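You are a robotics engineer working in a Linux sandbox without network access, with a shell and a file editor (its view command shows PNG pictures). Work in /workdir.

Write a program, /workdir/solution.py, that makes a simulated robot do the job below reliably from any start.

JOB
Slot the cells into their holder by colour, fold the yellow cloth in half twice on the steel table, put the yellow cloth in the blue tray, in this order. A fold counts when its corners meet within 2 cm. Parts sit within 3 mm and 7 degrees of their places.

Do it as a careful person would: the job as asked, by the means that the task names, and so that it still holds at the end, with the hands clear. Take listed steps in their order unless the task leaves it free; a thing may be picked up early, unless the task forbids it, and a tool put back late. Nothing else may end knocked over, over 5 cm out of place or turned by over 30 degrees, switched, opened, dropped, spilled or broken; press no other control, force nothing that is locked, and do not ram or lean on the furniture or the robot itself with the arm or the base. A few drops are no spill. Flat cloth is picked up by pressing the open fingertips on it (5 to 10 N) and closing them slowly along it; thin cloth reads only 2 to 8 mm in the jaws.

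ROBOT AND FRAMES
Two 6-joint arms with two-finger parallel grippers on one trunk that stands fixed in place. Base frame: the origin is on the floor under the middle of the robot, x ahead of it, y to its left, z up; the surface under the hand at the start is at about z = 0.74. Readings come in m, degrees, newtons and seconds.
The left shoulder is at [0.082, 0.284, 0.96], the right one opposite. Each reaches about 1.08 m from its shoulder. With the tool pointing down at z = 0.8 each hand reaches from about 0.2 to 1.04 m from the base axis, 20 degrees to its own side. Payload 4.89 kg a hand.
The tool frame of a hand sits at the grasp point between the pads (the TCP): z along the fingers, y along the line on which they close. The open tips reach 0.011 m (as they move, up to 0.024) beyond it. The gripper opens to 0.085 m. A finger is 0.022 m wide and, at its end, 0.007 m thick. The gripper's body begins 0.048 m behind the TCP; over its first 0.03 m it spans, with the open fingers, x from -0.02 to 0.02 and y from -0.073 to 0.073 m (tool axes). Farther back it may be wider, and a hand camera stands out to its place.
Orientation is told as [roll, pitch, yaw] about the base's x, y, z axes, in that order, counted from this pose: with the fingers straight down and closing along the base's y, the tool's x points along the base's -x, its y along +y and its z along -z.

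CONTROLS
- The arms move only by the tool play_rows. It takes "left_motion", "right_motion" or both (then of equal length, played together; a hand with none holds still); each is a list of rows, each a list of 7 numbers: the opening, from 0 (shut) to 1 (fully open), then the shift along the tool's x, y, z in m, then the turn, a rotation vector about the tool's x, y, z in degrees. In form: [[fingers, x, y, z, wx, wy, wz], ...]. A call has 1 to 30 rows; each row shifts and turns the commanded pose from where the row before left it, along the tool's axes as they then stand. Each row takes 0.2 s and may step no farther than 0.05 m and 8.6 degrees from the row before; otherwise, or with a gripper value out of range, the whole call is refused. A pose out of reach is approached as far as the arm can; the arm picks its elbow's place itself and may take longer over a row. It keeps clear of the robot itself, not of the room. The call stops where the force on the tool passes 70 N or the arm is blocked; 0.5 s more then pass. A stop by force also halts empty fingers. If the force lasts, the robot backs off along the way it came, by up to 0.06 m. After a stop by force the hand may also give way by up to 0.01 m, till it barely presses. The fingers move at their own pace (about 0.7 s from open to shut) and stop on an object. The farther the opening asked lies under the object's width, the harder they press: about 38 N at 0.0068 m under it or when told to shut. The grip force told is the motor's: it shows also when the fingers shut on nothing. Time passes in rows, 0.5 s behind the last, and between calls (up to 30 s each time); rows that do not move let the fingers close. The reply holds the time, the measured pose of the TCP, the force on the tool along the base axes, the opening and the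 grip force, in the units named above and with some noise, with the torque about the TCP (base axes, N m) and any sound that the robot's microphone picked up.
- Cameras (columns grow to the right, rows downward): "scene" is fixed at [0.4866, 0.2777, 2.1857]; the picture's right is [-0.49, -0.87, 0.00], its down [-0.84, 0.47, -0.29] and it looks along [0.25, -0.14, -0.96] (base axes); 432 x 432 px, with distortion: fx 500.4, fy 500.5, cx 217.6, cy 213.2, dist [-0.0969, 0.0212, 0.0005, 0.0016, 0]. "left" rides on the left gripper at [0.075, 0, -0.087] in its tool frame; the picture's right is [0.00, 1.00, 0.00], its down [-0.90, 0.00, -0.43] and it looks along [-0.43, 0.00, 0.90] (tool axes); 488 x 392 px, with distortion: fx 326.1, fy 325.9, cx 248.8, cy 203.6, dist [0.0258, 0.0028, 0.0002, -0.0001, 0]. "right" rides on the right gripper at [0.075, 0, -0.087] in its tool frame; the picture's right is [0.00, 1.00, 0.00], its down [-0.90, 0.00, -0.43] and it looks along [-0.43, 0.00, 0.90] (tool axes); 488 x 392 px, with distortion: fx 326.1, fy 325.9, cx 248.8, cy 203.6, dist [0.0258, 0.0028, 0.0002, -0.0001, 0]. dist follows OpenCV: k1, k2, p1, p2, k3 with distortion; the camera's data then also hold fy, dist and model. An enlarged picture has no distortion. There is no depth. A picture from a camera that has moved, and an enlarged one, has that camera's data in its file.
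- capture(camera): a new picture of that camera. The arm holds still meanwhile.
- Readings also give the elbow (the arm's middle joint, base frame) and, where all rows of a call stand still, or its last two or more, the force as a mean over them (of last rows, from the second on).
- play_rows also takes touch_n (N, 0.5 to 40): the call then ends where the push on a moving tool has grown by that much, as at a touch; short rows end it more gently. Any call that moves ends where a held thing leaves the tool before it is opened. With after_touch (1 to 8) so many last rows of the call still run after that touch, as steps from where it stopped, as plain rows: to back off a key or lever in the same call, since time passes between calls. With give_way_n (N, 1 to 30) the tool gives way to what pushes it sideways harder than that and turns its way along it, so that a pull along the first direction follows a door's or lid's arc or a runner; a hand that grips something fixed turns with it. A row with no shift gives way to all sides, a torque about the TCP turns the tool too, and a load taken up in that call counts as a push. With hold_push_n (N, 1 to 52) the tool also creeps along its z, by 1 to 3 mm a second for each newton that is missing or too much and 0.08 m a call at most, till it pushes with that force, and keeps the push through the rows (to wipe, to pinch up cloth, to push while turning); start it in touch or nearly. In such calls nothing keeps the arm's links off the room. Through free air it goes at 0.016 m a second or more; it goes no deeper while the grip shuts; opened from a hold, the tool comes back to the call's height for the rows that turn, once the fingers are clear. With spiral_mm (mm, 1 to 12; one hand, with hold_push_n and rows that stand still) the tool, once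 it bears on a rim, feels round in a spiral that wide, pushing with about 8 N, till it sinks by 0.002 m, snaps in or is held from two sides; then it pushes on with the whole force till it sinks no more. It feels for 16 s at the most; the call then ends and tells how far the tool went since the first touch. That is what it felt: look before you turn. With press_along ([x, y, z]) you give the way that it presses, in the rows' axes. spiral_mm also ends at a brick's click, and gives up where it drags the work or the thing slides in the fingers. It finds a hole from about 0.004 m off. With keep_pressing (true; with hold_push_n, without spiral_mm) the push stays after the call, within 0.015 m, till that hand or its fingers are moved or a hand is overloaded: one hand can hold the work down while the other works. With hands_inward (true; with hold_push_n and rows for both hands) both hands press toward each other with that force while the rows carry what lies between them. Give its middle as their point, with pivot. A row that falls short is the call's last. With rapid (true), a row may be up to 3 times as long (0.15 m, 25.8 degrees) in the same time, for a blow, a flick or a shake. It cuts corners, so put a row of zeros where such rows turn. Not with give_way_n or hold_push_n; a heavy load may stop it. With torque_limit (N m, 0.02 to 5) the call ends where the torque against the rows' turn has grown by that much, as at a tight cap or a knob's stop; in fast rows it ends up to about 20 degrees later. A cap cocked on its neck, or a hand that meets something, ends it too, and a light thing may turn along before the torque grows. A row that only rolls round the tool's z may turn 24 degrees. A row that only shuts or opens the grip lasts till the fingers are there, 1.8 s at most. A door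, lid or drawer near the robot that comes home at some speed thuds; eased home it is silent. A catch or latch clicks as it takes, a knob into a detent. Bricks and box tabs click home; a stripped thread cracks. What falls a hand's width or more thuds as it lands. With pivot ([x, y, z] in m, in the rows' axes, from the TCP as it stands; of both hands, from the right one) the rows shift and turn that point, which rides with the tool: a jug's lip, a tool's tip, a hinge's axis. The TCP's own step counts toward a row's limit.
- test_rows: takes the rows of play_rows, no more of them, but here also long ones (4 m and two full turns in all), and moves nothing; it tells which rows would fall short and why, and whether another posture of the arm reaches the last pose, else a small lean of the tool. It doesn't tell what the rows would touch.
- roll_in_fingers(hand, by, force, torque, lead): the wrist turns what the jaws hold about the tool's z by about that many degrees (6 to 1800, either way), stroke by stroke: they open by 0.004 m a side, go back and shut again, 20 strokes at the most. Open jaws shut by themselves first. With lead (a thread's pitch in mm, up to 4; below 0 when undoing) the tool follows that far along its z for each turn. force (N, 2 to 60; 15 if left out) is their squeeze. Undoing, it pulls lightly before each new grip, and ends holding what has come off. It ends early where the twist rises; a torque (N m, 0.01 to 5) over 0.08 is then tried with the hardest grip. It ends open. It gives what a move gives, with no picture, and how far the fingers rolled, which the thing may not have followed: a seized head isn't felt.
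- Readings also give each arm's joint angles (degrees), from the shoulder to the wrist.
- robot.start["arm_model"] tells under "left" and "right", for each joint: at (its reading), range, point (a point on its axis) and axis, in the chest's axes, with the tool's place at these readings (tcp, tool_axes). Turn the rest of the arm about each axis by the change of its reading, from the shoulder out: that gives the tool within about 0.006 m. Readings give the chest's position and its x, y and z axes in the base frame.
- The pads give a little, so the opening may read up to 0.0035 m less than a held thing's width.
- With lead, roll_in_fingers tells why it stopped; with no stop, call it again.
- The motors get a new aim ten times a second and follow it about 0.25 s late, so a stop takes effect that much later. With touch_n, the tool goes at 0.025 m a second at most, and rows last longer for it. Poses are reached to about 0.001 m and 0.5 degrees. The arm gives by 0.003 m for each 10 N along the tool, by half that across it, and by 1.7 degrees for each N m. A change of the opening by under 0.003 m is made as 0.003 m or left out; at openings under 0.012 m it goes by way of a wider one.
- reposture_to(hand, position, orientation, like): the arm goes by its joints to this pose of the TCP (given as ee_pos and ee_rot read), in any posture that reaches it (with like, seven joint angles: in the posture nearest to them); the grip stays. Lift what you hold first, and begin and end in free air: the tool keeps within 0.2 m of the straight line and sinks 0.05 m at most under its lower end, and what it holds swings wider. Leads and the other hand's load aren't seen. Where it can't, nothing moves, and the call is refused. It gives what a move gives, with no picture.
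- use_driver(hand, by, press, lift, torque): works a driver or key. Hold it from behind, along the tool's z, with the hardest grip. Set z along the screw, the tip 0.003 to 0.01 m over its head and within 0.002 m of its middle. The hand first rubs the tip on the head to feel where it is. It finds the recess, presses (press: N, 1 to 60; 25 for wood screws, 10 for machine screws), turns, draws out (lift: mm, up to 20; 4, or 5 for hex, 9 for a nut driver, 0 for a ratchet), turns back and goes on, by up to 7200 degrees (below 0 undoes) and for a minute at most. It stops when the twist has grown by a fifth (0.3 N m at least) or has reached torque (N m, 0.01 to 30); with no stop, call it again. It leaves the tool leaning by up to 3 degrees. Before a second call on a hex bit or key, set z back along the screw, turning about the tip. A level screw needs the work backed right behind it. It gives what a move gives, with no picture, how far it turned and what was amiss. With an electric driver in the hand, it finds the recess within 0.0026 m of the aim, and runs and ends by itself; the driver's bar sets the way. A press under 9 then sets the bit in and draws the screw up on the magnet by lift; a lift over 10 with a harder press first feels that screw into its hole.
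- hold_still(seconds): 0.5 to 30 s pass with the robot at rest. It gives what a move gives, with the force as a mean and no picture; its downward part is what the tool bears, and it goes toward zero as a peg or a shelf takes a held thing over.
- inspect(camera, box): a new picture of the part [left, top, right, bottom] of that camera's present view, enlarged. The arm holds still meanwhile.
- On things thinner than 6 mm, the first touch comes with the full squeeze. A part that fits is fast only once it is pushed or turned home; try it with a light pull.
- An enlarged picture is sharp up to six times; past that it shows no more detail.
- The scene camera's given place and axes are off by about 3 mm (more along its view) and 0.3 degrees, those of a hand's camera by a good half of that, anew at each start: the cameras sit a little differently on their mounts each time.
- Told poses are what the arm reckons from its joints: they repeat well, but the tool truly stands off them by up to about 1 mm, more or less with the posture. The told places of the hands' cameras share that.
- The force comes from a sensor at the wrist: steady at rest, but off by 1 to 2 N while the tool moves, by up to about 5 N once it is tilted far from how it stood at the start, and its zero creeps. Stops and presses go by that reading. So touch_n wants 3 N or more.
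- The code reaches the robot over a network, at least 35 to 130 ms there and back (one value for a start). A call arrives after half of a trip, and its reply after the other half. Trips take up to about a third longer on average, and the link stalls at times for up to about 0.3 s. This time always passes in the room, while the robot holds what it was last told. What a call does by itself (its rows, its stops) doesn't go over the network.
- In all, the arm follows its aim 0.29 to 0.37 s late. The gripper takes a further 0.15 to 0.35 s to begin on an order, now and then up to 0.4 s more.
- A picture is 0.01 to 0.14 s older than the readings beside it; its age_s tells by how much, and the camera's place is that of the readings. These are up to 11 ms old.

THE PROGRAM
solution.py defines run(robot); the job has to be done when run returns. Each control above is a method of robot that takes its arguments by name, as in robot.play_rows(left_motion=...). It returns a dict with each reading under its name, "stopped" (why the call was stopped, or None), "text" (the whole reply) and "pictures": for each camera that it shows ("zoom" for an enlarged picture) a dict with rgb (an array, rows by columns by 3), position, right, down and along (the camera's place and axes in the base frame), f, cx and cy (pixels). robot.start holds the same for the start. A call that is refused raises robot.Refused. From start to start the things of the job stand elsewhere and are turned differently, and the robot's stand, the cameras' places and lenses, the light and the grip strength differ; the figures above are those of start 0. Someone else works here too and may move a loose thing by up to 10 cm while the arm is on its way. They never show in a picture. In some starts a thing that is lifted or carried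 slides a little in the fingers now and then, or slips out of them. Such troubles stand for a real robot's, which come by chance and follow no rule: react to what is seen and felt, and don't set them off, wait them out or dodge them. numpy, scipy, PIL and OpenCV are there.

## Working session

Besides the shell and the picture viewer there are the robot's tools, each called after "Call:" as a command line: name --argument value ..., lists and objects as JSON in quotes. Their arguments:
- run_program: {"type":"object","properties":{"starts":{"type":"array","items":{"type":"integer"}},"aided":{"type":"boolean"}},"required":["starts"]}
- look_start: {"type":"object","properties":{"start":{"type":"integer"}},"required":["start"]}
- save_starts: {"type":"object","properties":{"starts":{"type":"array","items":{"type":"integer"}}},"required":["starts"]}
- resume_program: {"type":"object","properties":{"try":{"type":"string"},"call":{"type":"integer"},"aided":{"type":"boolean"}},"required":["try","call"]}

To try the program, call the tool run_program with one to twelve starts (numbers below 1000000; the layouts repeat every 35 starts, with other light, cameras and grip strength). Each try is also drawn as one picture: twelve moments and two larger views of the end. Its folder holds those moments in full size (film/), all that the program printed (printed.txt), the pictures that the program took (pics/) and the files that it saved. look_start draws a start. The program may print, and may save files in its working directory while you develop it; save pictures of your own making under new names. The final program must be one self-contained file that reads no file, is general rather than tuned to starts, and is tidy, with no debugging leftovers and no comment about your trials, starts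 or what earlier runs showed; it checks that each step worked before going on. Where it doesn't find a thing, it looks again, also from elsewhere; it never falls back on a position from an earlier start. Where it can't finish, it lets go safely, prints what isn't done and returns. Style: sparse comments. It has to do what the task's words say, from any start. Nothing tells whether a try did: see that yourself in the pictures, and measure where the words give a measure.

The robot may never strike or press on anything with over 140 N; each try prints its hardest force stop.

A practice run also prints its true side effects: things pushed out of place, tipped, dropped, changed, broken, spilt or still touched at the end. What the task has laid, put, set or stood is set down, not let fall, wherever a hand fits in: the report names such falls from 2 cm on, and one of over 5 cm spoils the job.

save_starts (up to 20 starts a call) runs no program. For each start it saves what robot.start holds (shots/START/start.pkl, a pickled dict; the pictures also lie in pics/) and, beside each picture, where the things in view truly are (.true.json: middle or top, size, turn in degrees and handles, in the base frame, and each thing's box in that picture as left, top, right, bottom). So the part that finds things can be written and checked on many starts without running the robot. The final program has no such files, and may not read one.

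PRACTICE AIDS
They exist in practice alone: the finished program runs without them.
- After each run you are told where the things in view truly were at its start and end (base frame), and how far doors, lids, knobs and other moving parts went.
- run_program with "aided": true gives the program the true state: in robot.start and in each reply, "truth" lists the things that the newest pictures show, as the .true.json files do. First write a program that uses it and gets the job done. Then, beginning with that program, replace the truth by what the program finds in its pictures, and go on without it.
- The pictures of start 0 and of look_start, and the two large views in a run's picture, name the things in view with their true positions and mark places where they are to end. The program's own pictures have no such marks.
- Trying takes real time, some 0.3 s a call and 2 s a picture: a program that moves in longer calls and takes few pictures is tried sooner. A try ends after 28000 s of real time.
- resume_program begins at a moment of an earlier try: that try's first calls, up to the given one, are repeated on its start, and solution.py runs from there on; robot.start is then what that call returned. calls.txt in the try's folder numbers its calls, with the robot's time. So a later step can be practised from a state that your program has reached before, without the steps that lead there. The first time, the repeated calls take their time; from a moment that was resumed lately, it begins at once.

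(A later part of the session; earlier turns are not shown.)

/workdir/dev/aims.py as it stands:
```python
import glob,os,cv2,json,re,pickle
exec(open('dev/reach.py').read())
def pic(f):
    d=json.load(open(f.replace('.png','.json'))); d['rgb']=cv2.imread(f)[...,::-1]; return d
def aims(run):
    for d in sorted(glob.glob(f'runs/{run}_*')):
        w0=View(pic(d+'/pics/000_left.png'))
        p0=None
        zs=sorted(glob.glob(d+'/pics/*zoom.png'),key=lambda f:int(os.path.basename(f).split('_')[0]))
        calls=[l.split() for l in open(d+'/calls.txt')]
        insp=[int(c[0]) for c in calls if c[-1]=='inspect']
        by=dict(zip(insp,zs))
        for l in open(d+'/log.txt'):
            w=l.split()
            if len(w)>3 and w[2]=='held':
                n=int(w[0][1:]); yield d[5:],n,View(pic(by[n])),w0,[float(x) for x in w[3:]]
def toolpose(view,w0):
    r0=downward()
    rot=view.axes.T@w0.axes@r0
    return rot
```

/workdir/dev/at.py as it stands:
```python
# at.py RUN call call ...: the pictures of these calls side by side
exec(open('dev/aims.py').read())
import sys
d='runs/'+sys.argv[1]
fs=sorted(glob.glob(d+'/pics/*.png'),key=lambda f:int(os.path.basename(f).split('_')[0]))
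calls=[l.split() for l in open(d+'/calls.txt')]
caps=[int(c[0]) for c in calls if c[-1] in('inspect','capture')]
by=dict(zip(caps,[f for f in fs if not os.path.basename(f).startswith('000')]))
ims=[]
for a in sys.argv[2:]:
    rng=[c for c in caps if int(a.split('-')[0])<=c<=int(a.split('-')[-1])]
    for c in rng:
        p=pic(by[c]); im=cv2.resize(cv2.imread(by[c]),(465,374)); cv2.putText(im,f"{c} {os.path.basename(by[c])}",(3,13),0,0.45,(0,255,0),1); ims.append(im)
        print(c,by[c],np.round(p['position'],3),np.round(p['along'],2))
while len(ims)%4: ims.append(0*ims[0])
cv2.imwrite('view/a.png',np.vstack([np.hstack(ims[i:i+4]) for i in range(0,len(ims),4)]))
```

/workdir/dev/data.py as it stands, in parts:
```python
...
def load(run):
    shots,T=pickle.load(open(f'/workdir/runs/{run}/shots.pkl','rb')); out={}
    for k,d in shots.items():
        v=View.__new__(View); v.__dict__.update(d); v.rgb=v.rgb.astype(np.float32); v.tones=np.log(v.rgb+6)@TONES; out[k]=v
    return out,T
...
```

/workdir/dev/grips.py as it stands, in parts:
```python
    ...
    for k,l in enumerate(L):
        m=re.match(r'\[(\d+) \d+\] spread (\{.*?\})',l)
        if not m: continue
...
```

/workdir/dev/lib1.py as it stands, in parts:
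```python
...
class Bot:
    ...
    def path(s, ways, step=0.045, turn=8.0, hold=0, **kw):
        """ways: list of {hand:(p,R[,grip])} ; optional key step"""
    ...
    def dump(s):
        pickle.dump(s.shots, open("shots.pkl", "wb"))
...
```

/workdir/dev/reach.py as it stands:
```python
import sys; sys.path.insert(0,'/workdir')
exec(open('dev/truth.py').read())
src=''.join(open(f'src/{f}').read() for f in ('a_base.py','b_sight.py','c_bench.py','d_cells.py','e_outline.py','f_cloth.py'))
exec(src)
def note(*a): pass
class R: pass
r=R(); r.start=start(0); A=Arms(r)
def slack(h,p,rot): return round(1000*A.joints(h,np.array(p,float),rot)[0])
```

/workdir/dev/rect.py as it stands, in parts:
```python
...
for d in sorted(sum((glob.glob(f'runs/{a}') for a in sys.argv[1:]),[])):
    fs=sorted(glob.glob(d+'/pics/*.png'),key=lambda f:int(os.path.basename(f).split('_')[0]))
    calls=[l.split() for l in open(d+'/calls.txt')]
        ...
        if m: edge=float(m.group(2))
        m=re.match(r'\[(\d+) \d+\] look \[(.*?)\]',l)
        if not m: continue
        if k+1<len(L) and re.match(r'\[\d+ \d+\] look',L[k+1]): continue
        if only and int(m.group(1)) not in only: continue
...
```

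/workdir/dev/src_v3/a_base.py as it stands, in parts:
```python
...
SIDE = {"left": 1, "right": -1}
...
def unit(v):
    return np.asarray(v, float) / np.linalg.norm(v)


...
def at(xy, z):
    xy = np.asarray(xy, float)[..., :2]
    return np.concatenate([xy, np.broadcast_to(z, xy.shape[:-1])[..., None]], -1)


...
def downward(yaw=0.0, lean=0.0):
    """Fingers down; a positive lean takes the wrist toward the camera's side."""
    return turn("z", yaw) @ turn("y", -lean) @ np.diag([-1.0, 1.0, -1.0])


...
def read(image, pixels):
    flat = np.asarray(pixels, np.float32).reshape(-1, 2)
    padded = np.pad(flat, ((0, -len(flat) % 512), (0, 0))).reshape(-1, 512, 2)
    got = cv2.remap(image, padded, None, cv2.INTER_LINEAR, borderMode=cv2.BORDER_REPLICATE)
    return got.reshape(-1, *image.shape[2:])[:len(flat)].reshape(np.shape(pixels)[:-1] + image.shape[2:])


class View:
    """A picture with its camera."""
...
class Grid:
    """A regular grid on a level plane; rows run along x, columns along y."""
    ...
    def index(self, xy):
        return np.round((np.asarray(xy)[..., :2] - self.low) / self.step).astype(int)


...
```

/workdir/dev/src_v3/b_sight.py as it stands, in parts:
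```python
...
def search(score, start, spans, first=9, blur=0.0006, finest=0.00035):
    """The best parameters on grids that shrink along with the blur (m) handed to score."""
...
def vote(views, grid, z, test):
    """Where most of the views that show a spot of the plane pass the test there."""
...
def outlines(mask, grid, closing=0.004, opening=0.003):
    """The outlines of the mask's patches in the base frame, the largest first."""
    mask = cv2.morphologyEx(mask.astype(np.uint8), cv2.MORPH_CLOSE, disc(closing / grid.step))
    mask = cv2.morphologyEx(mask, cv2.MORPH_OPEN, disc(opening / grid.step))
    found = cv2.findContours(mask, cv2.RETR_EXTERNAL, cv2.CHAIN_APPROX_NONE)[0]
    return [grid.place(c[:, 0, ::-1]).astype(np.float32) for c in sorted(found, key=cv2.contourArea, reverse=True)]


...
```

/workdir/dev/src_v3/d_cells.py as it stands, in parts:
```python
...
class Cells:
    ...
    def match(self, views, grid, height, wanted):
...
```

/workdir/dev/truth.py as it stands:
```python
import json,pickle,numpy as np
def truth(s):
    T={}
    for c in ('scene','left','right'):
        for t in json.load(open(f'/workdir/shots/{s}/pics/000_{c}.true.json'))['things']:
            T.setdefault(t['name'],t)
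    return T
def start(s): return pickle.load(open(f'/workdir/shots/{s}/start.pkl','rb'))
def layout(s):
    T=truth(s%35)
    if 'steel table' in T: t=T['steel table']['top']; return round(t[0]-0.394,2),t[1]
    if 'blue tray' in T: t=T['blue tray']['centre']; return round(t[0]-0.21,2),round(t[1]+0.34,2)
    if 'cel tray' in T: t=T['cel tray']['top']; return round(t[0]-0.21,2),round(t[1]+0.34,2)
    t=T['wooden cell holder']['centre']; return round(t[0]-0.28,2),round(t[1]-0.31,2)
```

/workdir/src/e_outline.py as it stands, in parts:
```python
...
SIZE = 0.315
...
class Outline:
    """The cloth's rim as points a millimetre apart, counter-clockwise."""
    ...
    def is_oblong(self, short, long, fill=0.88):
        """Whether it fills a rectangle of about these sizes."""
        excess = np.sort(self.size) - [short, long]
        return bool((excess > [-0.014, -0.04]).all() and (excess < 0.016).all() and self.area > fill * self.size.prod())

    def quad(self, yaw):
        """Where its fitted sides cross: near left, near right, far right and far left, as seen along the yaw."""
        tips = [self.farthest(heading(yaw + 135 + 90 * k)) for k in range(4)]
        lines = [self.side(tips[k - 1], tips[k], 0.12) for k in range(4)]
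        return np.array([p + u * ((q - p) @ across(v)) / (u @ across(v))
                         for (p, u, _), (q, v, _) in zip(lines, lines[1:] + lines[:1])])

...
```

```bash
cd /workdir && python3 dev/at.py 050_start32 160 179 198 234 253 255 257 2>&1 | tail -8
```

```text
160 runs/050_start32/pics/189_zoom.png [0.633 0.162 0.935] [ 0.55  0.34 -0.76]
179 runs/050_start32/pics/210_zoom.png [0.639 0.159 0.932] [ 0.53  0.38 -0.76]
198 runs/050_start32/pics/231_zoom.png [0.632 0.164 0.933] [ 0.56  0.34 -0.76]
234 runs/050_start32/pics/269_zoom.png [0.654 0.284 0.932] [ 0.4  -0.51 -0.76]
253 runs/050_start32/pics/290_zoom.png [0.624 0.233 0.935] [ 0.63 -0.15 -0.77]
255 runs/050_start32/pics/292_zoom.png [0.694 0.119 0.934] [ 0.14  0.63 -0.76]
257 runs/050_start32/pics/294_zoom.png [0.754 0.15  0.946] [-0.24  0.36 -0.9 ]
```

View /workdir/view/a.png

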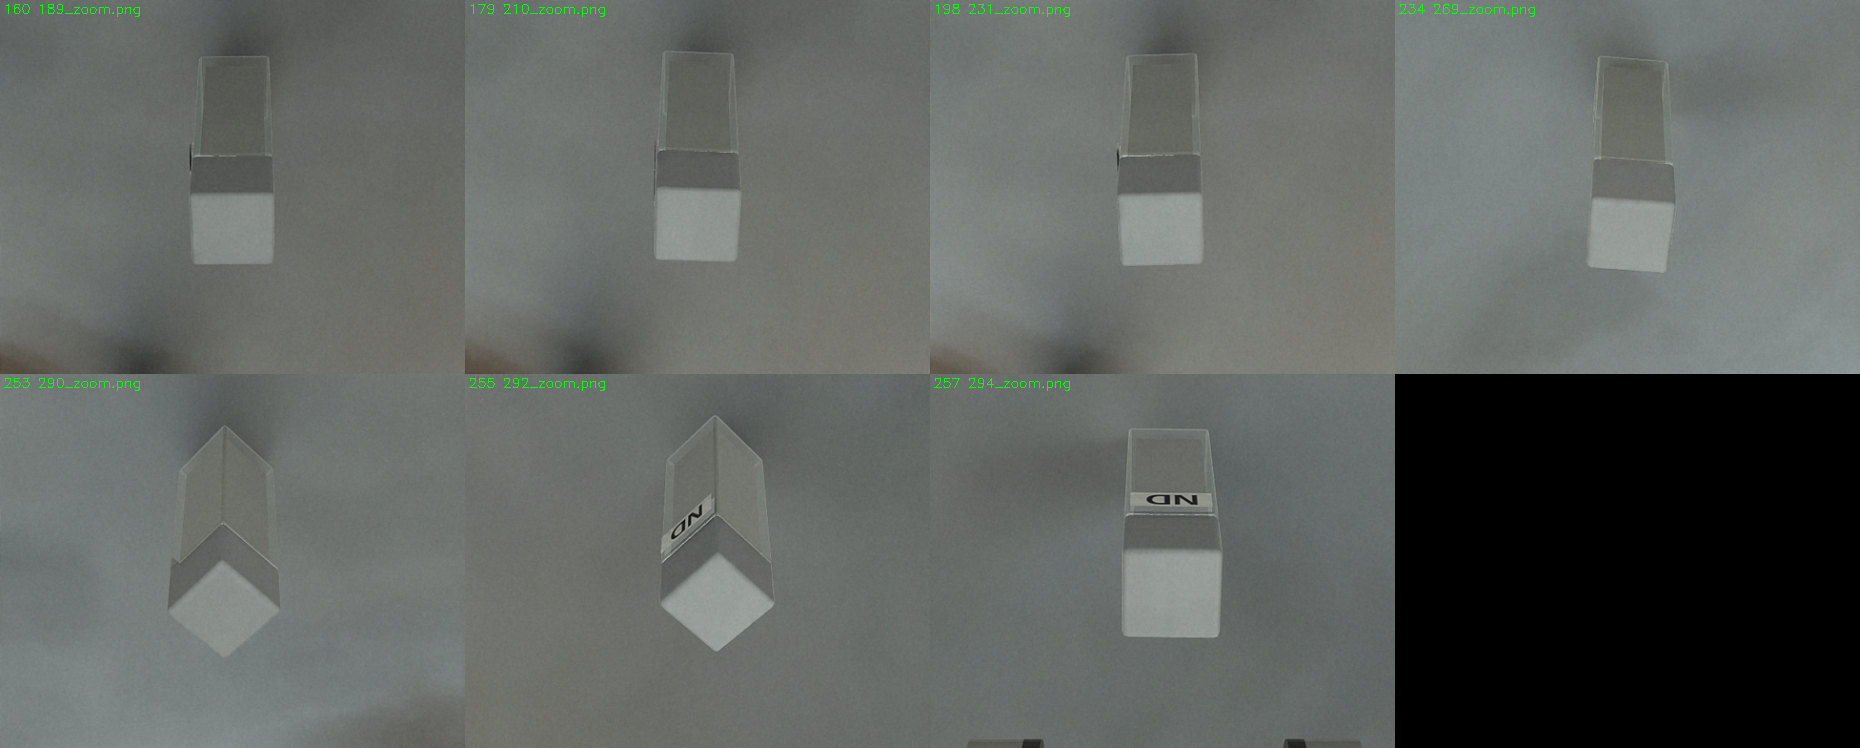

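```bash
cd /workdir && cat dev/aims.py | head -30; cat > dev/strip.py <<'EOF'
# width of the strip after the first fold against the true mismatch
import sys,glob,re,numpy as np
for d in sorted(sum([glob.glob(f'/workdir/runs/{r}_*') for r in sys.argv[1:]],[])):
    try: L=re.split(r'(?=\[\d+ \d+\] )',open(d+'/log.txt').read().replace('\n',''))
    except: continue
    want=None;last=None
    for l in L:
        m=re.match(r'\[(\d+) (\d+)\] +(\S+)(.*)',l)
        if not m: continue
        k=m.group(3)
        P=np.array(eval(l.split('TRUE')[1])) if 'TRUE' in l else None
        if k=='first' and last is not None: want='f1'; near=np.argsort(last[:,0])[:2]; skew=l.split('}')[-1]
        if k=='look' and P is not None:
            last=P
            if want=='f1':
                far=[i for i in range(4) if i not in near]
                print(d.split('/')[-1],m.group(1),[(P[n]-P[min(far,key=lambda f:np.linalg.norm(P[f]-P[n]))])[:2].tolist() for n in sorted(near,key=lambda n:-P[n,1])], l.split('look')[1].split('TRUE')[0], skew)
            want=None
EOF
python3 dev/strip.py 047 048 049 050
```

```text
import glob,os,cv2,json,re,pickle
exec(open('dev/reach.py').read())
def pic(f):
    d=json.load(open(f.replace('.png','.json'))); d['rgb']=cv2.imread(f)[...,::-1]; return d
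def aims(run):
    for d in sorted(glob.glob(f'runs/{run}_*')):
        w0=View(pic(d+'/pics/000_left.png'))
        p0=None
        zs=sorted(glob.glob(d+'/pics/*zoom.png'),key=lambda f:int(os.path.basename(f).split('_')[0]))
        calls=[l.split() for l in open(d+'/calls.txt')]
        insp=[int(c[0]) for c in calls if c[-1]=='inspect']
        by=dict(zip(insp,zs))
        for l in open(d+'/log.txt'):
            w=l.split()
            if len(w)>3 and w[2]=='held':
                n=int(w[0][1:]); yield d[5:],n,View(pic(by[n])),w0,[float(x) for x in w[3:]]
def toolpose(view,w0):
    r0=downward()
    rot=view.axes.T@w0.axes@r0
    return rot
047_start1 240 [[-4, 1], [-2, 3]]  [ 0.1174 -0.002 ] [0.1581 0.3183] 0.9244 0.9673  
047_start1 448 [[-4, 4], [-2, 7]]  [0.1167 0.001 ] [0.1576 0.3184] 0.1977 0.972  
047_start11 223 [[-3, -4], [7, -2]]  [ 0.1218 -0.0072] [0.1599 0.3224] 0.7848 0.9601  
047_start11 481 [[-2, 3], [-7, 7]]  [0.1159 0.0027] [0.1614 0.324 ] 0.199 0.9683  
047_start11 741 [[-1, -3], [-2, 5]]  [ 0.1176 -0.0018] [0.1608 0.3214] -0.7421 0.971  
047_start16 221 [[-4, 3], [-3, 5]]  [0.1203 0.0018] [0.1605 0.323 ] -0.2082 0.9703  
047_start16 403 [[-4, 2], [-6, 2]]  [ 0.1195 -0.0004] [0.161  0.3229] -0.0162 0.9692  
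047_start17 234 [[0, 1], [-2, 5]]  [ 0.1153 -0.0303] [0.1576 0.3178] 0.3415 0.9758  
047_start17 433 [[-6, -1], [-1, -2]]  [ 0.1157 -0.0271] [0.1593 0.32  ] 0.211 0.9669  
047_start18 235 [[29, 18], [-3, 21]]  [ 0.1107 -0.1268] [0.172  0.3333] 1.7642 0.9079  
047_start18 345 [[31, 17], [-3, 19]]  [ 0.1066 -0.1272] [0.1722 0.3338] 0.6071 0.9045  
047_start18 464 [[25, 20], [8, 17]]  [ 0.107  -0.1288] [0.168 0.332] 0.0 0.9117  
047_start18 575 [[-4, -1], [0, -3]]  [ 0.1131 -0.1268] [0.1588 0.3216] 0.212 0.9744  
047_start21 351 [[-3, 2], [-1, 10]]  [ 0.1196 -0.0307] [0.1586 0.3208] -0.3391 0.9782  
047_start21 443 [[-3, -3], [-4, 2]]  [ 0.1197 -0.0307] [0.1594 0.321 ] -0.247 0.9662  
047_start21 633 [[-1, 3], [-5, 6]]  [ 0.1222 -0.0268] [0.159 0.322] -0.501 0.9733  
047_start22 225 [[-5, 2], [-6, 5]]  [ 0.118  -0.0781] [0.161 0.323] -0.5652 0.9663  
047_start22 369 [[-1, 1], [-6, 7]]  [ 0.1199 -0.0771] [0.1595 0.323 ] 0.2375 0.9692  
047_start25 235 [[-5, -6], [-2, 2]]  [ 0.1213 -0.03  ] [0.1614 0.3239] 0.3672 0.9676  
047_start3 252 [[-4, 1], [-4, 5]]  [ 0.1163 -0.0766] [0.1611 0.323 ] -0.5177 0.9656  
047_start3 383 [[-4, -2], [-5, 5]]  [ 0.1143 -0.0769] [0.1615 0.3179] -1.1612 0.9507  
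047_start32 274 [[-2, 3], [-4, 3]]  [ 0.121 -0.001] [0.162 0.324] 0.0 0.9726  
047_start32 482 [[-8, -5], [-2, 1]]  [ 0.12   -0.0005] [0.162 0.323] 0.0 0.9697  
047_start32 562 [[-9, 1], [-12, -2]]  [0.1207 0.0022] [0.1607 0.3209] -0.7641 0.9468  
047_start32 773 [[-3, -9], [-4, -3]]  [0.1207 0.0018] [0.1617 0.325 ] -0.1923 0.9711  
047_start6 239 [[-3, 3], [-4, 4]]  [0.118  0.0025] [0.162 0.323] 0.0001 0.9748  
047_start6 383 [[-2, 6], [-4, 9]]  [ 0.1152 -0.0001] [0.1616 0.3226] 1.1386 0.9703  
047_start9 232 [[-4, 1], [-5, 0]]  [ 0.1177 -0.0767] [0.1602 0.3229] 0.0955 0.9733  
047_start9 438 [[-5, 2], [-5, 6]]  [ 0.1166 -0.0806] [0.1605 0.3221] -0.3429 0.97  
050_start10 218 [[-4, 2], [-4, 6]]  [0.119 0.001] [0.162  0.3239] 0.0 0.9667   -0.0027
050_start13 219 [[-5, 2], [-6, 2]]  [ 0.1176 -0.03  ] [0.1618 0.322 ] -0.1902 0.9702   -0.0002
050_start14 223 [[-5, 1], [-4, 5]]  [0.1173 0.0008] [0.1624 0.324 ] 0.178 0.9687   0.0008
050_start15 236 [[-4, 2], [-4, 3]]  [ 0.1178 -0.0279] [0.1598 0.3201] 0.9947 0.9734   -0.0017
050_start18 236 [[-5, 0], [-4, 3]]  [ 0.1164 -0.1275] [0.1609 0.322 ] -0.0543 0.9716   -0.0042
050_start21 451 [[3, 4], [-5, 5]]  [ 0.1182 -0.0291] [0.1579 0.3228] -0.4376 0.9649   0.0018
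050_start24 226 [[-6, 3], [-5, 3]]  [ 0.1197 -0.0274] [0.1637 0.3269] 0.1964 0.9657   -0.0032
050_start25 253 [[-5, 3], [-7, 3]]  [ 0.1167 -0.0267] [0.1617 0.3248] -0.1927 0.9711   0.0038
050_start27 245 [[-3, 1], [-6, 4]]  [0.1181 0.0019] [0.1615 0.324 ] 0.1069 0.9717   -0.0002
050_start30 248 [[-21, 1], [-11, 1]]  [0.1149 0.001 ] [0.1592 0.3179] -0.7885 0.9645   0.0068
050_start30 437 [[-2, -3], [-2, 2]]  [0.1171 0.0011] [0.1587 0.3184] -0.2474 0.9664   0.0073
050_start32 315 [[-3, 1], [-5, 1]]  [0.1166 0.0012] [0.1619 0.324 ] -0.1988 0.9748   0.0028
050_start4 259 [[-4, -2], [-4, 1]]  [ 0.1199 -0.0767] [0.1623 0.3231] -1.1351 0.9584   -0.0032
```

```bash
cd /workdir && python3 dev/at.py 050_start30 237 248 256 277 426 437 2>&1 | tail -8; grep -n -E "^\[4[0-3][0-9] .*(look|first)" runs/050_start30/log.txt | cut -c1-200
```

```text
237 runs/050_start30/pics/276_right.png [ 0.645 -0.     1.233] [ 0.35  0.   -0.94]
248 runs/050_start30/pics/288_right.png [0.593 0.    1.232] [ 0.35 -0.   -0.94]
256 runs/050_start30/pics/297_right.png [6.650e-01 1.000e-03 1.176e+00] [ 0.27 -0.   -0.96]
277 runs/050_start30/pics/319_right.png [0.616 0.035 1.232] [ 0.35 -0.   -0.94]
426 runs/050_start30/pics/478_right.png [6.430e-01 1.000e-03 1.232e+00] [ 0.35 -0.   -0.94]
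437 runs/050_start30/pics/490_right.png [0.593 0.002 1.231] [ 0.36 -0.01 -0.93]
250:[400 833] look [ 0.1755 -0.0019] [0.2898 0.2667] -0.3044 0.9531 TRUE [[40,-92,1],[290,-97,9],[287,128,3],[33,129,1]]
260:[412 872] look [ 0.1898 -0.0213] [0.2204 0.2919] 0.759 0.9427 TRUE [[291,115,9],[296,-144,34],[86,-133,1],[86,119,7]]
270:[426 911] look [ 0.174  -0.0148] [0.2832 0.3143] -0.5622 0.9701 TRUE [[39,140,9],[34,-170,1],[282,-169,5],[290,138,15]]
272:[426 911] first {'left': (array([0.7655, 0.1245]), -91.00393809106697), 'right': (array([ 0.7607, -0.1543]), 88.99606190893303)} 0.0073
278:[437 948] look [0.1171 0.0011] [0.1587 0.3184] -0.2474 0.9664 TRUE [[42,155,8],[42,-156,2],[44,-158,1],[44,158,6]]
```

View /workdir/view/a.png

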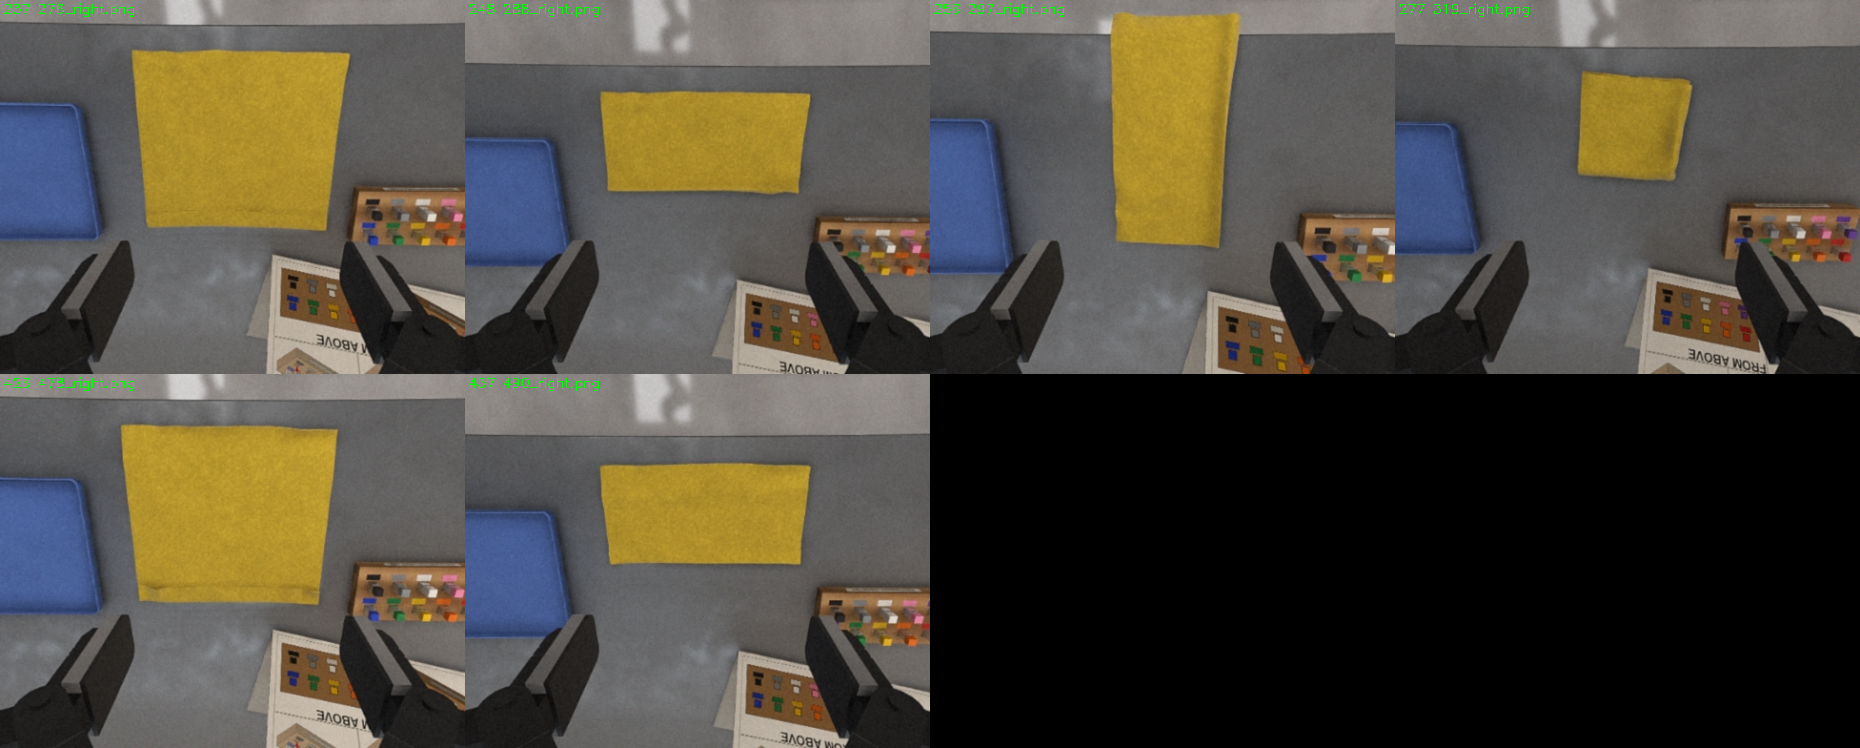

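```bash
cd /workdir && cat > dev/strip2.py <<'EOF'
# shape measures of every look at a folded cloth against the true corner gaps
exec(open('dev/aims.py').read())
import sys,itertools
note=lambda *a:None
rows=[]
for d in sorted(sum([glob.glob(f'runs/{r}_*') for r in sys.argv[1:]],[])):
    if not os.path.exists(d+'/log.txt'): continue
    fs=sorted(glob.glob(d+'/pics/*.png'),key=lambda f:int(os.path.basename(f).split('_')[0]))
    calls=[l.split() for l in open(d+'/calls.txt')]
    caps=[int(c[0]) for c in calls if c[-1] in('inspect','capture')]
    by=dict(zip(caps,[f for f in fs if not os.path.basename(f).startswith('000')]))
    L=re.split(r'(?=\[\d+ \d+\] )',open(d+'/log.txt').read().replace('\n',''))
    folds=0;edge=0.57;slid=0
    for l in L:
        m=re.match(r'\[(\d+) (\d+)\] +(\S+)(.*)',l)
        if not m: continue
        k=m.group(3)
        if k=='bench': edge=float(m.group(4).split()[1])
        if k=='first': folds=1;slid=0
        if k=='fold': folds=2;slid=0
        if k=='slide': slid+=1
        if k in('UNTIDY','spread','shake','REDO'): folds=0
        if k=='look' and folds and 'TRUE' in l:
            P=np.array(eval(l.split('TRUE')[1]))
            mid=np.array([float(x) for x in re.search(r'look \[(.*?)\]',l).group(1).split()])+[edge,0]
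            v=View(pic(by[int(m.group(1))]),True)
            g=Grid(mid-0.3,mid+0.3,0.001)
            f=outlines(vote([v],g,0.742,is_cloth),g,0.002,0.002)
            if not f: continue
            o=Outline(f[0])
            D=np.linalg.norm(P[:,None]-P,axis=-1)
            gap=np.sort(D,1)[:,1].max() if folds==1 else D.max()
            if gap>60 or not o.is_oblong(SIZE/2,SIZE/folds,0.85): continue
            q=o.quad(o.yaw); s=np.linalg.norm(q-np.roll(q,-1,0),axis=1)*1000
            if folds==1 and s[0]>s[1]: s=np.roll(s,1)
            rows.append((folds,min(slid,1),gap,d[5:],int(m.group(1)),o.area/o.size.prod(),s,o.area*1e4,mid[1]))
pickle.dump(rows,open('dev/strip2.pkl','wb'))
for fo in(1,2):
  for sl in (0,1):
    R=[r for r in rows if r[0]==fo and r[1]==sl]
    if not R: continue
    print('folds',fo,'slid',sl,len(R))
    good=[r for r in R if r[2]<15]
    for name,fn in(('fill',lambda r:r[5]),('taper',lambda r:max(abs(r[6][0]-r[6][2]),abs(r[6][1]-r[6][3]) if r[0]==2 else 0)),('min',lambda r:r[6].min()),('area',lambda r:r[7])):
        print('  good',name,np.percentile([fn(r) for r in good],[0,3,10,50,90,97,100]).round(3))
    for r in sorted(R,key=lambda r:-r[2]):
        if r[2]>=15: print('   ',round(r[2]),r[3],r[4],round(r[5],3),r[6].round(),round(r[7]))
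EOF
ls runs | cut -d_ -f1 | uniq -c | tail -22 | tr '\n' ' '; python3 dev/strip2.py 036 037 038 039 040 041 042 044 045 046 047 048 049 050
```

```text
      1 028       1 029       1 030       1 031       1 032       1 033       1 034       1 035      12 036       1 037      12 038      12 039       1 040      12 042      12 043      11 044       1 045      12 046      12 047       1 048       1 049      12 050 Traceback (most recent call last):
  File "/workdir/dev/strip2.py", line 26, in <module>
    v=View(pic(by[int(m.group(1))]),True)
               ~~^^^^^^^^^^^^^^^^^
KeyError: 37
```

```bash
cd /workdir && sed -i "s/if k=='look' and folds and 'TRUE' in l:/if k=='look' and folds and 'TRUE' in l and int(m.group(1)) in by and 'right' in by[int(m.group(1))]:/" dev/strip2.py && python3 dev/strip2.py 036 038 039 042 044 046 047 050
```

```text
folds 1 slid 0 87
  good fill [0.931 0.951 0.964 0.969 0.974 0.976 0.98 ]
  good taper [1.3000e-02 1.2000e-01 2.7500e-01 2.0370e+00 4.6620e+00 9.9230e+00
 1.8223e+01]
  good min [141.091 149.978 153.762 156.805 158.912 159.595 159.973]
  good area [461.676 485.406 487.188 501.382 508.684 510.522 515.179]
    24 046_start27 383 0.969 [159. 319. 156. 318.] 499
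    21 050_start30 248 0.964 [156. 313. 154. 313.] 487
    18 046_start15 506 0.963 [155. 315. 157. 317.] 493
    17 046_start14 524 0.964 [158. 317. 156. 317.] 498
    16 046_start17 834 0.973 [156. 313. 155. 315.] 488
    16 038_start5 223 0.974 [160. 317. 158. 316.] 505
    15 038_start34 238 0.968 [156. 315. 154. 315.] 489
folds 1 slid 1 135
  good fill [0.94  0.953 0.958 0.966 0.974 0.976 0.981]
  good taper [1.000e-03 1.140e-01 5.520e-01 2.244e+00 4.830e+00 7.937e+00 8.756e+00]
  good min [147.752 149.14  153.803 155.931 157.419 157.908 158.273]
  good area [450.736 456.617 471.845 486.424 495.007 497.315 501.887]
    26 050_start21 459 0.959 [155. 304. 156. 314.] 478
    26 050_start21 467 0.954 [155. 303. 157. 311.] 477
    23 046_start27 391 0.96 [157. 314. 155. 315.] 490
    20 050_start30 256 0.941 [156. 302. 153. 311.] 474
    20 046_start15 514 0.954 [154. 310. 157. 312.] 483
    19 038_start5 231 0.961 [159. 310. 156. 314.] 491
    18 046_start17 842 0.959 [156. 297. 153. 312.] 470
    18 038_start34 246 0.969 [157. 310. 154. 310.] 483
    18 046_start17 858 0.966 [156. 303. 153. 308.] 473
    18 046_start17 866 0.968 [156. 304. 153. 308.] 472
    18 046_start17 871 0.968 [157. 306. 152. 309.] 474
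    17 046_start0 784 0.97 [158. 309. 157. 313.] 486
    17 050_start21 475 0.962 [155. 311. 157. 306.] 481
    17 046_start17 850 0.97 [156. 301. 153. 307.] 470
    16 038_start24 325 0.958 [160. 314. 156. 319.] 500
    15 046_start0 776 0.967 [157. 308. 156. 311.] 482
    15 036_start18 233 0.965 [158. 312. 156. 308.] 487
    15 046_start14 532 0.947 [159. 296. 155. 308.] 473
    15 046_start14 540 0.95 [158. 303. 155. 313.] 483
folds 2 slid 0 85
  good fill [0.957 0.961 0.964 0.972 0.977 0.979 0.981]
  good taper [0.437 0.669 0.916 2.986 5.566 7.138 7.814]
  good min [151.413 153.139 153.652 155.627 158.398 159.194 159.74 ]
  good area [242.483 244.475 246.219 251.569 255.587 257.586 258.916]
    25 046_start17 891 0.975 [155. 156. 158. 154.] 242
    25 046_start17 606 0.952 [159. 166. 161. 157.] 255
    22 050_start30 277 0.944 [162. 155. 156. 155.] 245
    18 047_start11 769 0.975 [159. 158. 160. 154.] 249
    18 038_start24 345 0.966 [160. 162. 161. 157.] 256
    16 038_start5 251 0.973 [160. 160. 161. 155.] 252
folds 2 slid 1 180
  good fill [0.945 0.953 0.958 0.968 0.976 0.977 0.981]
  good taper [0.014 0.945 1.405 3.982 7.32  8.967 9.969]
  good min [146.968 151.723 153.62  156.001 158.257 159.354 160.761]
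  good area [234.995 243.089 245.122 251.62  256.239 257.984 260.777]
    38 036_start6 308 0.852 [136. 164. 123. 159.] 209
    32 046_start33 503 0.924 [162. 154. 154. 174.] 254
    30 050_start30 301 0.935 [160. 154. 152. 171.] 252
    30 046_start17 915 0.947 [163. 155. 154. 163.] 250
    26 046_start17 615 0.948 [158. 154. 158. 166.] 250
    25 046_start0 828 0.94 [161. 149. 156. 167.] 248
    25 046_start17 900 0.968 [155. 147. 156. 149.] 229
    22 050_start30 286 0.942 [154. 154. 162. 155.] 242
    20 046_start13 553 0.964 [162. 153. 157. 157.] 246
    19 038_start24 354 0.969 [160. 156. 163. 159.] 253
    18 038_start24 362 0.976 [160. 158. 163. 160.] 256
    18 038_start34 290 0.963 [161. 158. 156. 161.] 252
    17 047_start11 778 0.978 [161. 158. 160. 159.] 254
    16 046_start0 813 0.967 [158. 159. 161. 161.] 252
    16 042_start19 277 0.95 [161. 154. 155. 162.] 249
    16 038_start24 377 0.939 [165. 155. 158. 172.] 262
    15 038_start0 292 0.958 [162. 157. 156. 165.] 255
    15 036_start33 295 0.964 [163. 157. 154. 161.] 251
```

```bash
cd /workdir && cat dev/reach.py | head -30; cat > dev/apart.py <<'EOF'
exec(open('dev/aims.py').read())
import sys
rows=[]
for d in sorted(sum([glob.glob(f'runs/{r}_*') for r in sys.argv[1:]],[])):
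    if not os.path.exists(d+'/log.txt'): continue
    L=re.split(r'(?=\[\d+ \d+\] )',open(d+'/log.txt').read().replace('\n',''))
    for k,l in enumerate(L):
        g=re.match(r'\[(\d+) \d+\] spread (\{.*?\})',l)
        if not g: continue
        grips=eval(g.group(2),{'array':np.array})
        if len(grips['left'])<3: continue
        nxt=[]
        for x in L[k+1:]:
            if re.match(r'\[\d+ \d+\] look',x): break
            nxt.append(x)
        bad=[x for x in nxt if 'other arm' in x]
        nw=sum('widths' in x for x in nxt[:nxt.index(bad[0])]) if bad else -1
        res=[]
        for backs in((0,0.1),(0,0.1,0.2)):
            parts=[]
            for h,(xy,yaw,_) in grips.items():
                out=unit(at(at(xy,0)-[0.082,0.15*SIDE[h],0],0.0)); rot=downward(yaw)
                parts.append(at(xy,0)+np.array([-b*out for b in backs]+[0.08*rot[:,0]]))
            res.append(np.linalg.norm(parts[0][:,None]-parts[1],axis=-1).min())
        rows.append((res[1],res[0],nw,d[5:],g.group(1),{h:(v[0].round(3).tolist(),round(v[1])) for h,v in grips.items()}))
print(len(rows))
for r in sorted(rows,key=lambda r:r[0])[:36]: print(round(r[0],3),round(r[1],3),*r[2:])
print([ (round(r[0],3),r[2],r[3],r[4]) for r in sorted(rows,key=lambda r:r[0])[36:] if r[2]>=0])
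EOF
python3 dev/apart.py 039 042 044 046 047 050; python3 - <<'EOF'
import pickle,glob
s=pickle.load(open(sorted(glob.glob('/workdir/shots/*/start.pkl'))[0],'rb'))
print(s['arm_model']['left']['point'], s['chest position'])
EOF
```

```text
import sys; sys.path.insert(0,'/workdir')
exec(open('dev/truth.py').read())
src=''.join(open(f'src/{f}').read() for f in ('a_base.py','b_sight.py','c_bench.py','d_cells.py','e_outline.py','f_cloth.py'))
exec(src)
def note(*a): pass
class R: pass
r=R(); r.start=start(0); A=Arms(r)
def slack(h,p,rot): return round(1000*A.joints(h,np.array(p,float),rot)[0])
447
0.002 0.099 0 046_start10 234 {'left': ([0.813, 0.152], -176), 'right': ([0.614, 0.153], 0)}
0.004 0.1 -1 047_start25 697 {'left': ([0.63, -0.136], 0), 'right': ([0.83, -0.137], 177)}
0.011 0.105 -1 047_start25 395 {'left': ([0.628, -0.13], -3), 'right': ([0.833, -0.135], 6)}
0.013 0.109 -1 050_start30 400 {'left': ([0.623, -0.106], 2), 'right': ([0.831, -0.104], 177)}
0.014 0.108 -1 047_start25 465 {'left': ([0.63, -0.113], -2), 'right': ([0.838, -0.115], 173)}
0.014 0.077 -1 046_start0 221 {'left': ([0.878, 0.053], -90), 'right': ([0.732, 0.004], -48)}
0.017 0.115 -1 047_start11 406 {'left': ([0.835, 0.114], -180), 'right': ([0.62, 0.115], -1)}
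0.019 0.109 -1 046_start33 387 {'left': ([0.674, -0.082], 1), 'right': ([0.882, -0.083], 177)}
0.02 0.117 -1 046_start5 494 {'left': ([0.838, 0.1], -178), 'right': ([0.621, 0.104], -4)}
0.021 0.095 -1 046_start0 687 {'left': ([0.727, -0.105], -5), 'right': ([0.92, -0.117], 1)}
0.021 0.114 -1 046_start5 276 {'left': ([0.626, -0.091], 0), 'right': ([0.84, -0.091], 2)}
0.023 0.117 -1 047_start25 477 {'left': ([0.618, -0.131], -3), 'right': ([0.834, -0.146], 178)}
0.023 0.095 0 050_start21 399 {'left': ([0.633, -0.108], -11), 'right': ([0.826, -0.123], 177)}
0.023 0.096 0 050_start21 413 {'left': ([0.633, -0.107], -10), 'right': ([0.826, -0.122], 176)}
0.024 0.094 0 050_start21 405 {'left': ([0.633, -0.107], -11), 'right': ([0.825, -0.122], 177)}
0.024 0.096 0 050_start21 389 {'left': ([0.632, -0.107], -10), 'right': ([0.826, -0.123], 176)}
0.025 0.114 -1 047_start25 506 {'left': ([0.839, 0.085], -179), 'right': ([0.626, 0.082], 2)}
0.025 0.123 -1 046_start10 311 {'left': ([0.596, -0.126], -3), 'right': ([0.819, -0.132], 166)}
0.026 0.108 -1 047_start11 660 {'left': ([0.833, 0.086], -2), 'right': ([0.626, 0.078], 3)}
0.027 0.119 -1 047_start32 441 {'left': ([0.626, -0.06], 1), 'right': ([0.844, -0.053], 180)}
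0.027 0.092 0 046_start33 328 {'left': ([0.868, 0.091], -172), 'right': ([0.678, 0.08], -2)}
0.028 0.11 -1 046_start15 340 {'left': ([0.814, 0.05], -179), 'right': ([0.606, 0.051], 4)}
0.028 0.091 0 046_start33 286 {'left': ([0.867, 0.091], -173), 'right': ([0.678, 0.081], -1)}
0.028 0.091 0 046_start33 310 {'left': ([0.866, 0.091], -173), 'right': ([0.678, 0.08], 0)}
0.028 0.09 0 046_start33 334 {'left': ([0.866, 0.091], -173), 'right': ([0.678, 0.08], 0)}
0.028 0.091 0 046_start33 322 {'left': ([0.866, 0.091], -172), 'right': ([0.678, 0.08], 0)}
0.028 0.091 0 046_start33 340 {'left': ([0.867, 0.092], -173), 'right': ([0.678, 0.08], -2)}
0.028 0.091 0 046_start33 316 {'left': ([0.867, 0.091], -173), 'right': ([0.678, 0.08], -2)}
0.028 0.09 0 046_start33 298 {'left': ([0.866, 0.091], -173), 'right': ([0.678, 0.08], 0)}
0.028 0.091 0 046_start33 304 {'left': ([0.866, 0.091], -173), 'right': ([0.678, 0.08], -2)}
0.028 0.091 0 046_start33 292 {'left': ([0.867, 0.091], -173), 'right': ([0.678, 0.08], -1)}
0.029 0.089 0 046_start33 280 {'left': ([0.865, 0.091], -174), 'right': ([0.678, 0.08], 0)}
0.029 0.098 -1 046_start14 270 {'left': ([0.823, 0.084], -161), 'right': ([0.628, 0.072], 0)}
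0.029 0.115 -1 046_start15 470 {'left': ([0.824, 0.093], -177), 'right': ([0.61, 0.083], 2)}
0.03 0.13 -1 047_start25 407 {'left': ([0.622, -0.158], 2), 'right': ([0.851, -0.162], 3)}
0.03 0.125 -1 047_start25 518 {'left': ([0.852, 0.099], -3), 'right': ([0.628, 0.094], 0)}
[(np.float64(0.077), 1, '047_start1', '367'), (np.float64(0.085), 2, '046_start21', '300')]
[[0.06, 0.42, 0.0], [0.0817, 0.2837, 0.0], [0.0817, 0.2837, 0.0], [0.1716, 0.4307, 0.41], [0.5563, 0.492, 0.3659], [0.5763, 0.3666, 0.3659], [0.675, 0.3823, 0.2659]] [-0.0001, -0.0, 0.9598]
```

```bash
cd /workdir && cat > dev/apart.py <<'EOF'
exec(open('dev/aims.py').read())
import sys
rows=[]
for d in sorted(sum([glob.glob(f'runs/{r}_*') for r in sys.argv[1:]],[])):
    if not os.path.exists(d+'/log.txt'): continue
    L=re.split(r'(?=\[\d+ \d+\] )',open(d+'/log.txt').read().replace('\n',''))
    for k,l in enumerate(L):
        g=re.match(r'\[(\d+) \d+\] spread (\{.*?\})',l)
        if not g: continue
        grips=eval(g.group(2),{'array':np.array})
        if len(grips['left'])<3: continue
        nxt=[]
        for x in L[k+1:]:
            if re.match(r'\[\d+ \d+\] look',x): break
            nxt.append(x)
        bad=[x for x in nxt if 'other arm' in x]
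        nw=sum('widths' in x for x in nxt[:nxt.index(bad[0])]) if bad else -1
        parts=[];old=[]
        for h,(xy,yaw,_) in grips.items():
            w=xy-[0.06,0.42*SIDE[h]]; sw=np.arctan2(w[1],w[0])+SIDE[h]*np.arcsin(0.134/np.linalg.norm(w))
            out=np.array([np.cos(sw),np.sin(sw),0]); rot=downward(yaw)
            parts.append(at(xy,0)+np.array([0*out,-0.1*out,0.08*rot[:,0]]))
            old.append(at(xy,0)+np.array([0*out,-0.1*unit(at(w,0)),0.08*rot[:,0]]))
        D=np.linalg.norm(parts[0][:,None]-parts[1],axis=-1); O=np.linalg.norm(old[0][:,None]-old[1],axis=-1).min()
        rows.append((D.min(),O,np.unravel_index(D.argmin(),D.shape),nw,d[5:],g.group(1),{h:(v[0].round(3).tolist(),round(v[1])) for h,v in grips.items()}))
print(len(rows))
R=sorted(rows,key=lambda r:r[0])
for r in R[:44]: print(round(r[0],3),round(r[1],3),tuple(map(int,r[2])),*r[3:])
print([ (round(r[0],3),r[3],r[4],r[5]) for r in R[44:] if r[3]>=0])
EOF
python3 dev/apart.py 039 042 044 046 047 050 | cut -c1-150
```

```text
447
0.091 0.106 (0, 1) -1 046_start33 358 {'left': ([0.66, -0.007], -5), 'right': ([0.806, -0.053], 154)}
0.091 0.106 (1, 0) -1 046_start0 221 {'left': ([0.878, 0.053], -90), 'right': ([0.732, 0.004], -48)}
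0.091 0.106 (2, 1) -1 046_start5 397 {'left': ([0.815, 0.01], 26), 'right': ([0.876, -0.087], 101)}
0.093 0.106 (0, 1) 1 047_start1 367 {'left': ([0.669, 0.014], -40), 'right': ([0.756, -0.048], 156)}
0.096 0.111 (0, 1) -1 047_start11 574 {'left': ([0.742, -0.026], -70), 'right': ([0.864, -0.096], 174)}
0.096 0.11 (0, 1) -1 046_start15 328 {'left': ([0.646, 0.076], -6), 'right': ([0.814, 0.058], 173)}
0.096 0.106 (1, 0) 0 046_start33 280 {'left': ([0.865, 0.091], -174), 'right': ([0.678, 0.08], 0)}
0.097 0.107 (1, 0) 0 046_start33 298 {'left': ([0.866, 0.091], -173), 'right': ([0.678, 0.08], 0)}
0.097 0.107 (1, 0) 0 046_start33 334 {'left': ([0.866, 0.091], -173), 'right': ([0.678, 0.08], 0)}
0.097 0.107 (1, 0) 0 046_start33 322 {'left': ([0.866, 0.091], -172), 'right': ([0.678, 0.08], 0)}
0.097 0.107 (1, 0) 0 046_start33 292 {'left': ([0.867, 0.091], -173), 'right': ([0.678, 0.08], -1)}
0.097 0.107 (1, 0) 0 046_start33 310 {'left': ([0.866, 0.091], -173), 'right': ([0.678, 0.08], 0)}
0.097 0.112 (1, 0) -1 047_start32 700 {'left': ([0.807, 0.087], -169), 'right': ([0.637, 0.047], 9)}
0.098 0.108 (1, 0) 0 046_start33 286 {'left': ([0.867, 0.091], -173), 'right': ([0.678, 0.081], -1)}
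0.098 0.108 (1, 0) 0 046_start33 304 {'left': ([0.866, 0.091], -173), 'right': ([0.678, 0.08], -2)}
0.098 0.108 (1, 0) 0 046_start33 316 {'left': ([0.867, 0.091], -173), 'right': ([0.678, 0.08], -2)}
0.098 0.108 (1, 0) 0 046_start33 340 {'left': ([0.867, 0.092], -173), 'right': ([0.678, 0.08], -2)}
0.098 0.108 (1, 0) 0 046_start33 328 {'left': ([0.868, 0.091], -172), 'right': ([0.678, 0.08], -2)}
0.1 0.116 (0, 1) -1 044_start21 301 {'left': ([0.707, -0.06], -113), 'right': ([0.845, -0.133], 60)}
0.1 0.116 (1, 0) -1 046_start17 462 {'left': ([0.78, 0.011], -87), 'right': ([0.66, -0.051], -8)}
0.1 0.109 (0, 1) -1 046_start0 687 {'left': ([0.727, -0.105], -5), 'right': ([0.92, -0.117], 1)}
0.101 0.116 (0, 1) 2 046_start21 300 {'left': ([0.705, 0.016], -52), 'right': ([0.803, -0.055], 63)}
0.101 0.116 (0, 1) -1 046_start13 409 {'left': ([0.742, 0.028], -43), 'right': ([0.858, -0.042], 173)}
0.101 0.116 (1, 0) -1 046_start17 391 {'left': ([0.82, 0.017], -181), 'right': ([0.659, -0.026], 85)}
0.101 0.113 (0, 1) -1 046_start33 265 {'left': ([0.708, -0.04], -10), 'right': ([0.891, -0.067], 154)}
0.101 0.112 (0, 1) 0 050_start21 405 {'left': ([0.633, -0.107], -11), 'right': ([0.825, -0.122], 177)}
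0.101 0.116 (0, 1) -1 047_start32 405 {'left': ([0.669, 0.083], -33), 'right': ([0.767, 0.02], 160)}
0.101 0.118 (2, 1) -1 047_start32 372 {'left': ([0.679, 0.025], 29), 'right': ([0.769, -0.063], 96)}
0.102 0.11 (1, 0) 0 046_start10 234 {'left': ([0.813, 0.152], -176), 'right': ([0.614, 0.153], 0)}
0.102 0.114 (0, 1) -1 046_start15 432 {'left': ([0.653, -0.109], -10), 'right': ([0.84, -0.14], 160)}
0.102 0.114 (0, 1) -1 047_start25 709 {'left': ([0.606, -0.116], -5), 'right': ([0.794, -0.146], 173)}
0.102 0.112 (0, 1) 0 050_start21 399 {'left': ([0.633, -0.108], -11), 'right': ([0.826, -0.123], 177)}
0.102 0.113 (0, 1) 0 050_start21 413 {'left': ([0.633, -0.107], -10), 'right': ([0.826, -0.122], 176)}
0.102 0.113 (0, 1) 0 050_start21 389 {'left': ([0.632, -0.107], -10), 'right': ([0.826, -0.123], 176)}
0.103 0.118 (0, 1) -1 046_start10 272 {'left': ([0.687, 0.102], 31), 'right': ([0.799, 0.04], 113)}
0.103 0.119 (0, 1) -1 046_start21 487 {'left': ([0.676, 0.026], -64), 'right': ([0.807, -0.04], 154)}
0.103 0.111 (0, 1) -1 047_start25 697 {'left': ([0.63, -0.136], 0), 'right': ([0.83, -0.137], 177)}
0.103 0.115 (1, 2) -1 046_start13 207 {'left': ([0.824, 0.026], -89), 'right': ([0.735, -0.046], -20)}
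0.104 0.115 (0, 1) -1 046_start17 729 {'left': ([0.743, 0.04], -30), 'right': ([0.888, -0.022], 21)}
0.105 0.119 (1, 0) -1 047_start21 301 {'left': ([0.838, -0.033], -181), 'right': ([0.691, -0.085], 51)}
0.105 0.116 (1, 0) -1 046_start14 270 {'left': ([0.823, 0.084], -161), 'right': ([0.628, 0.072], 0)}
0.105 0.117 (0, 1) -1 047_start11 378 {'left': ([0.625, -0.081], -4), 'right': ([0.817, -0.103], 167)}
0.106 0.121 (1, 2) -1 046_start21 542 {'left': ([0.769, -0.061], -77), 'right': ([0.668, -0.179], -59)}
0.106 0.106 (0, 0) -1 047_start11 559 {'left': ([0.779, -0.006], -25), 'right': ([0.843, -0.091], 83)}
[]
```

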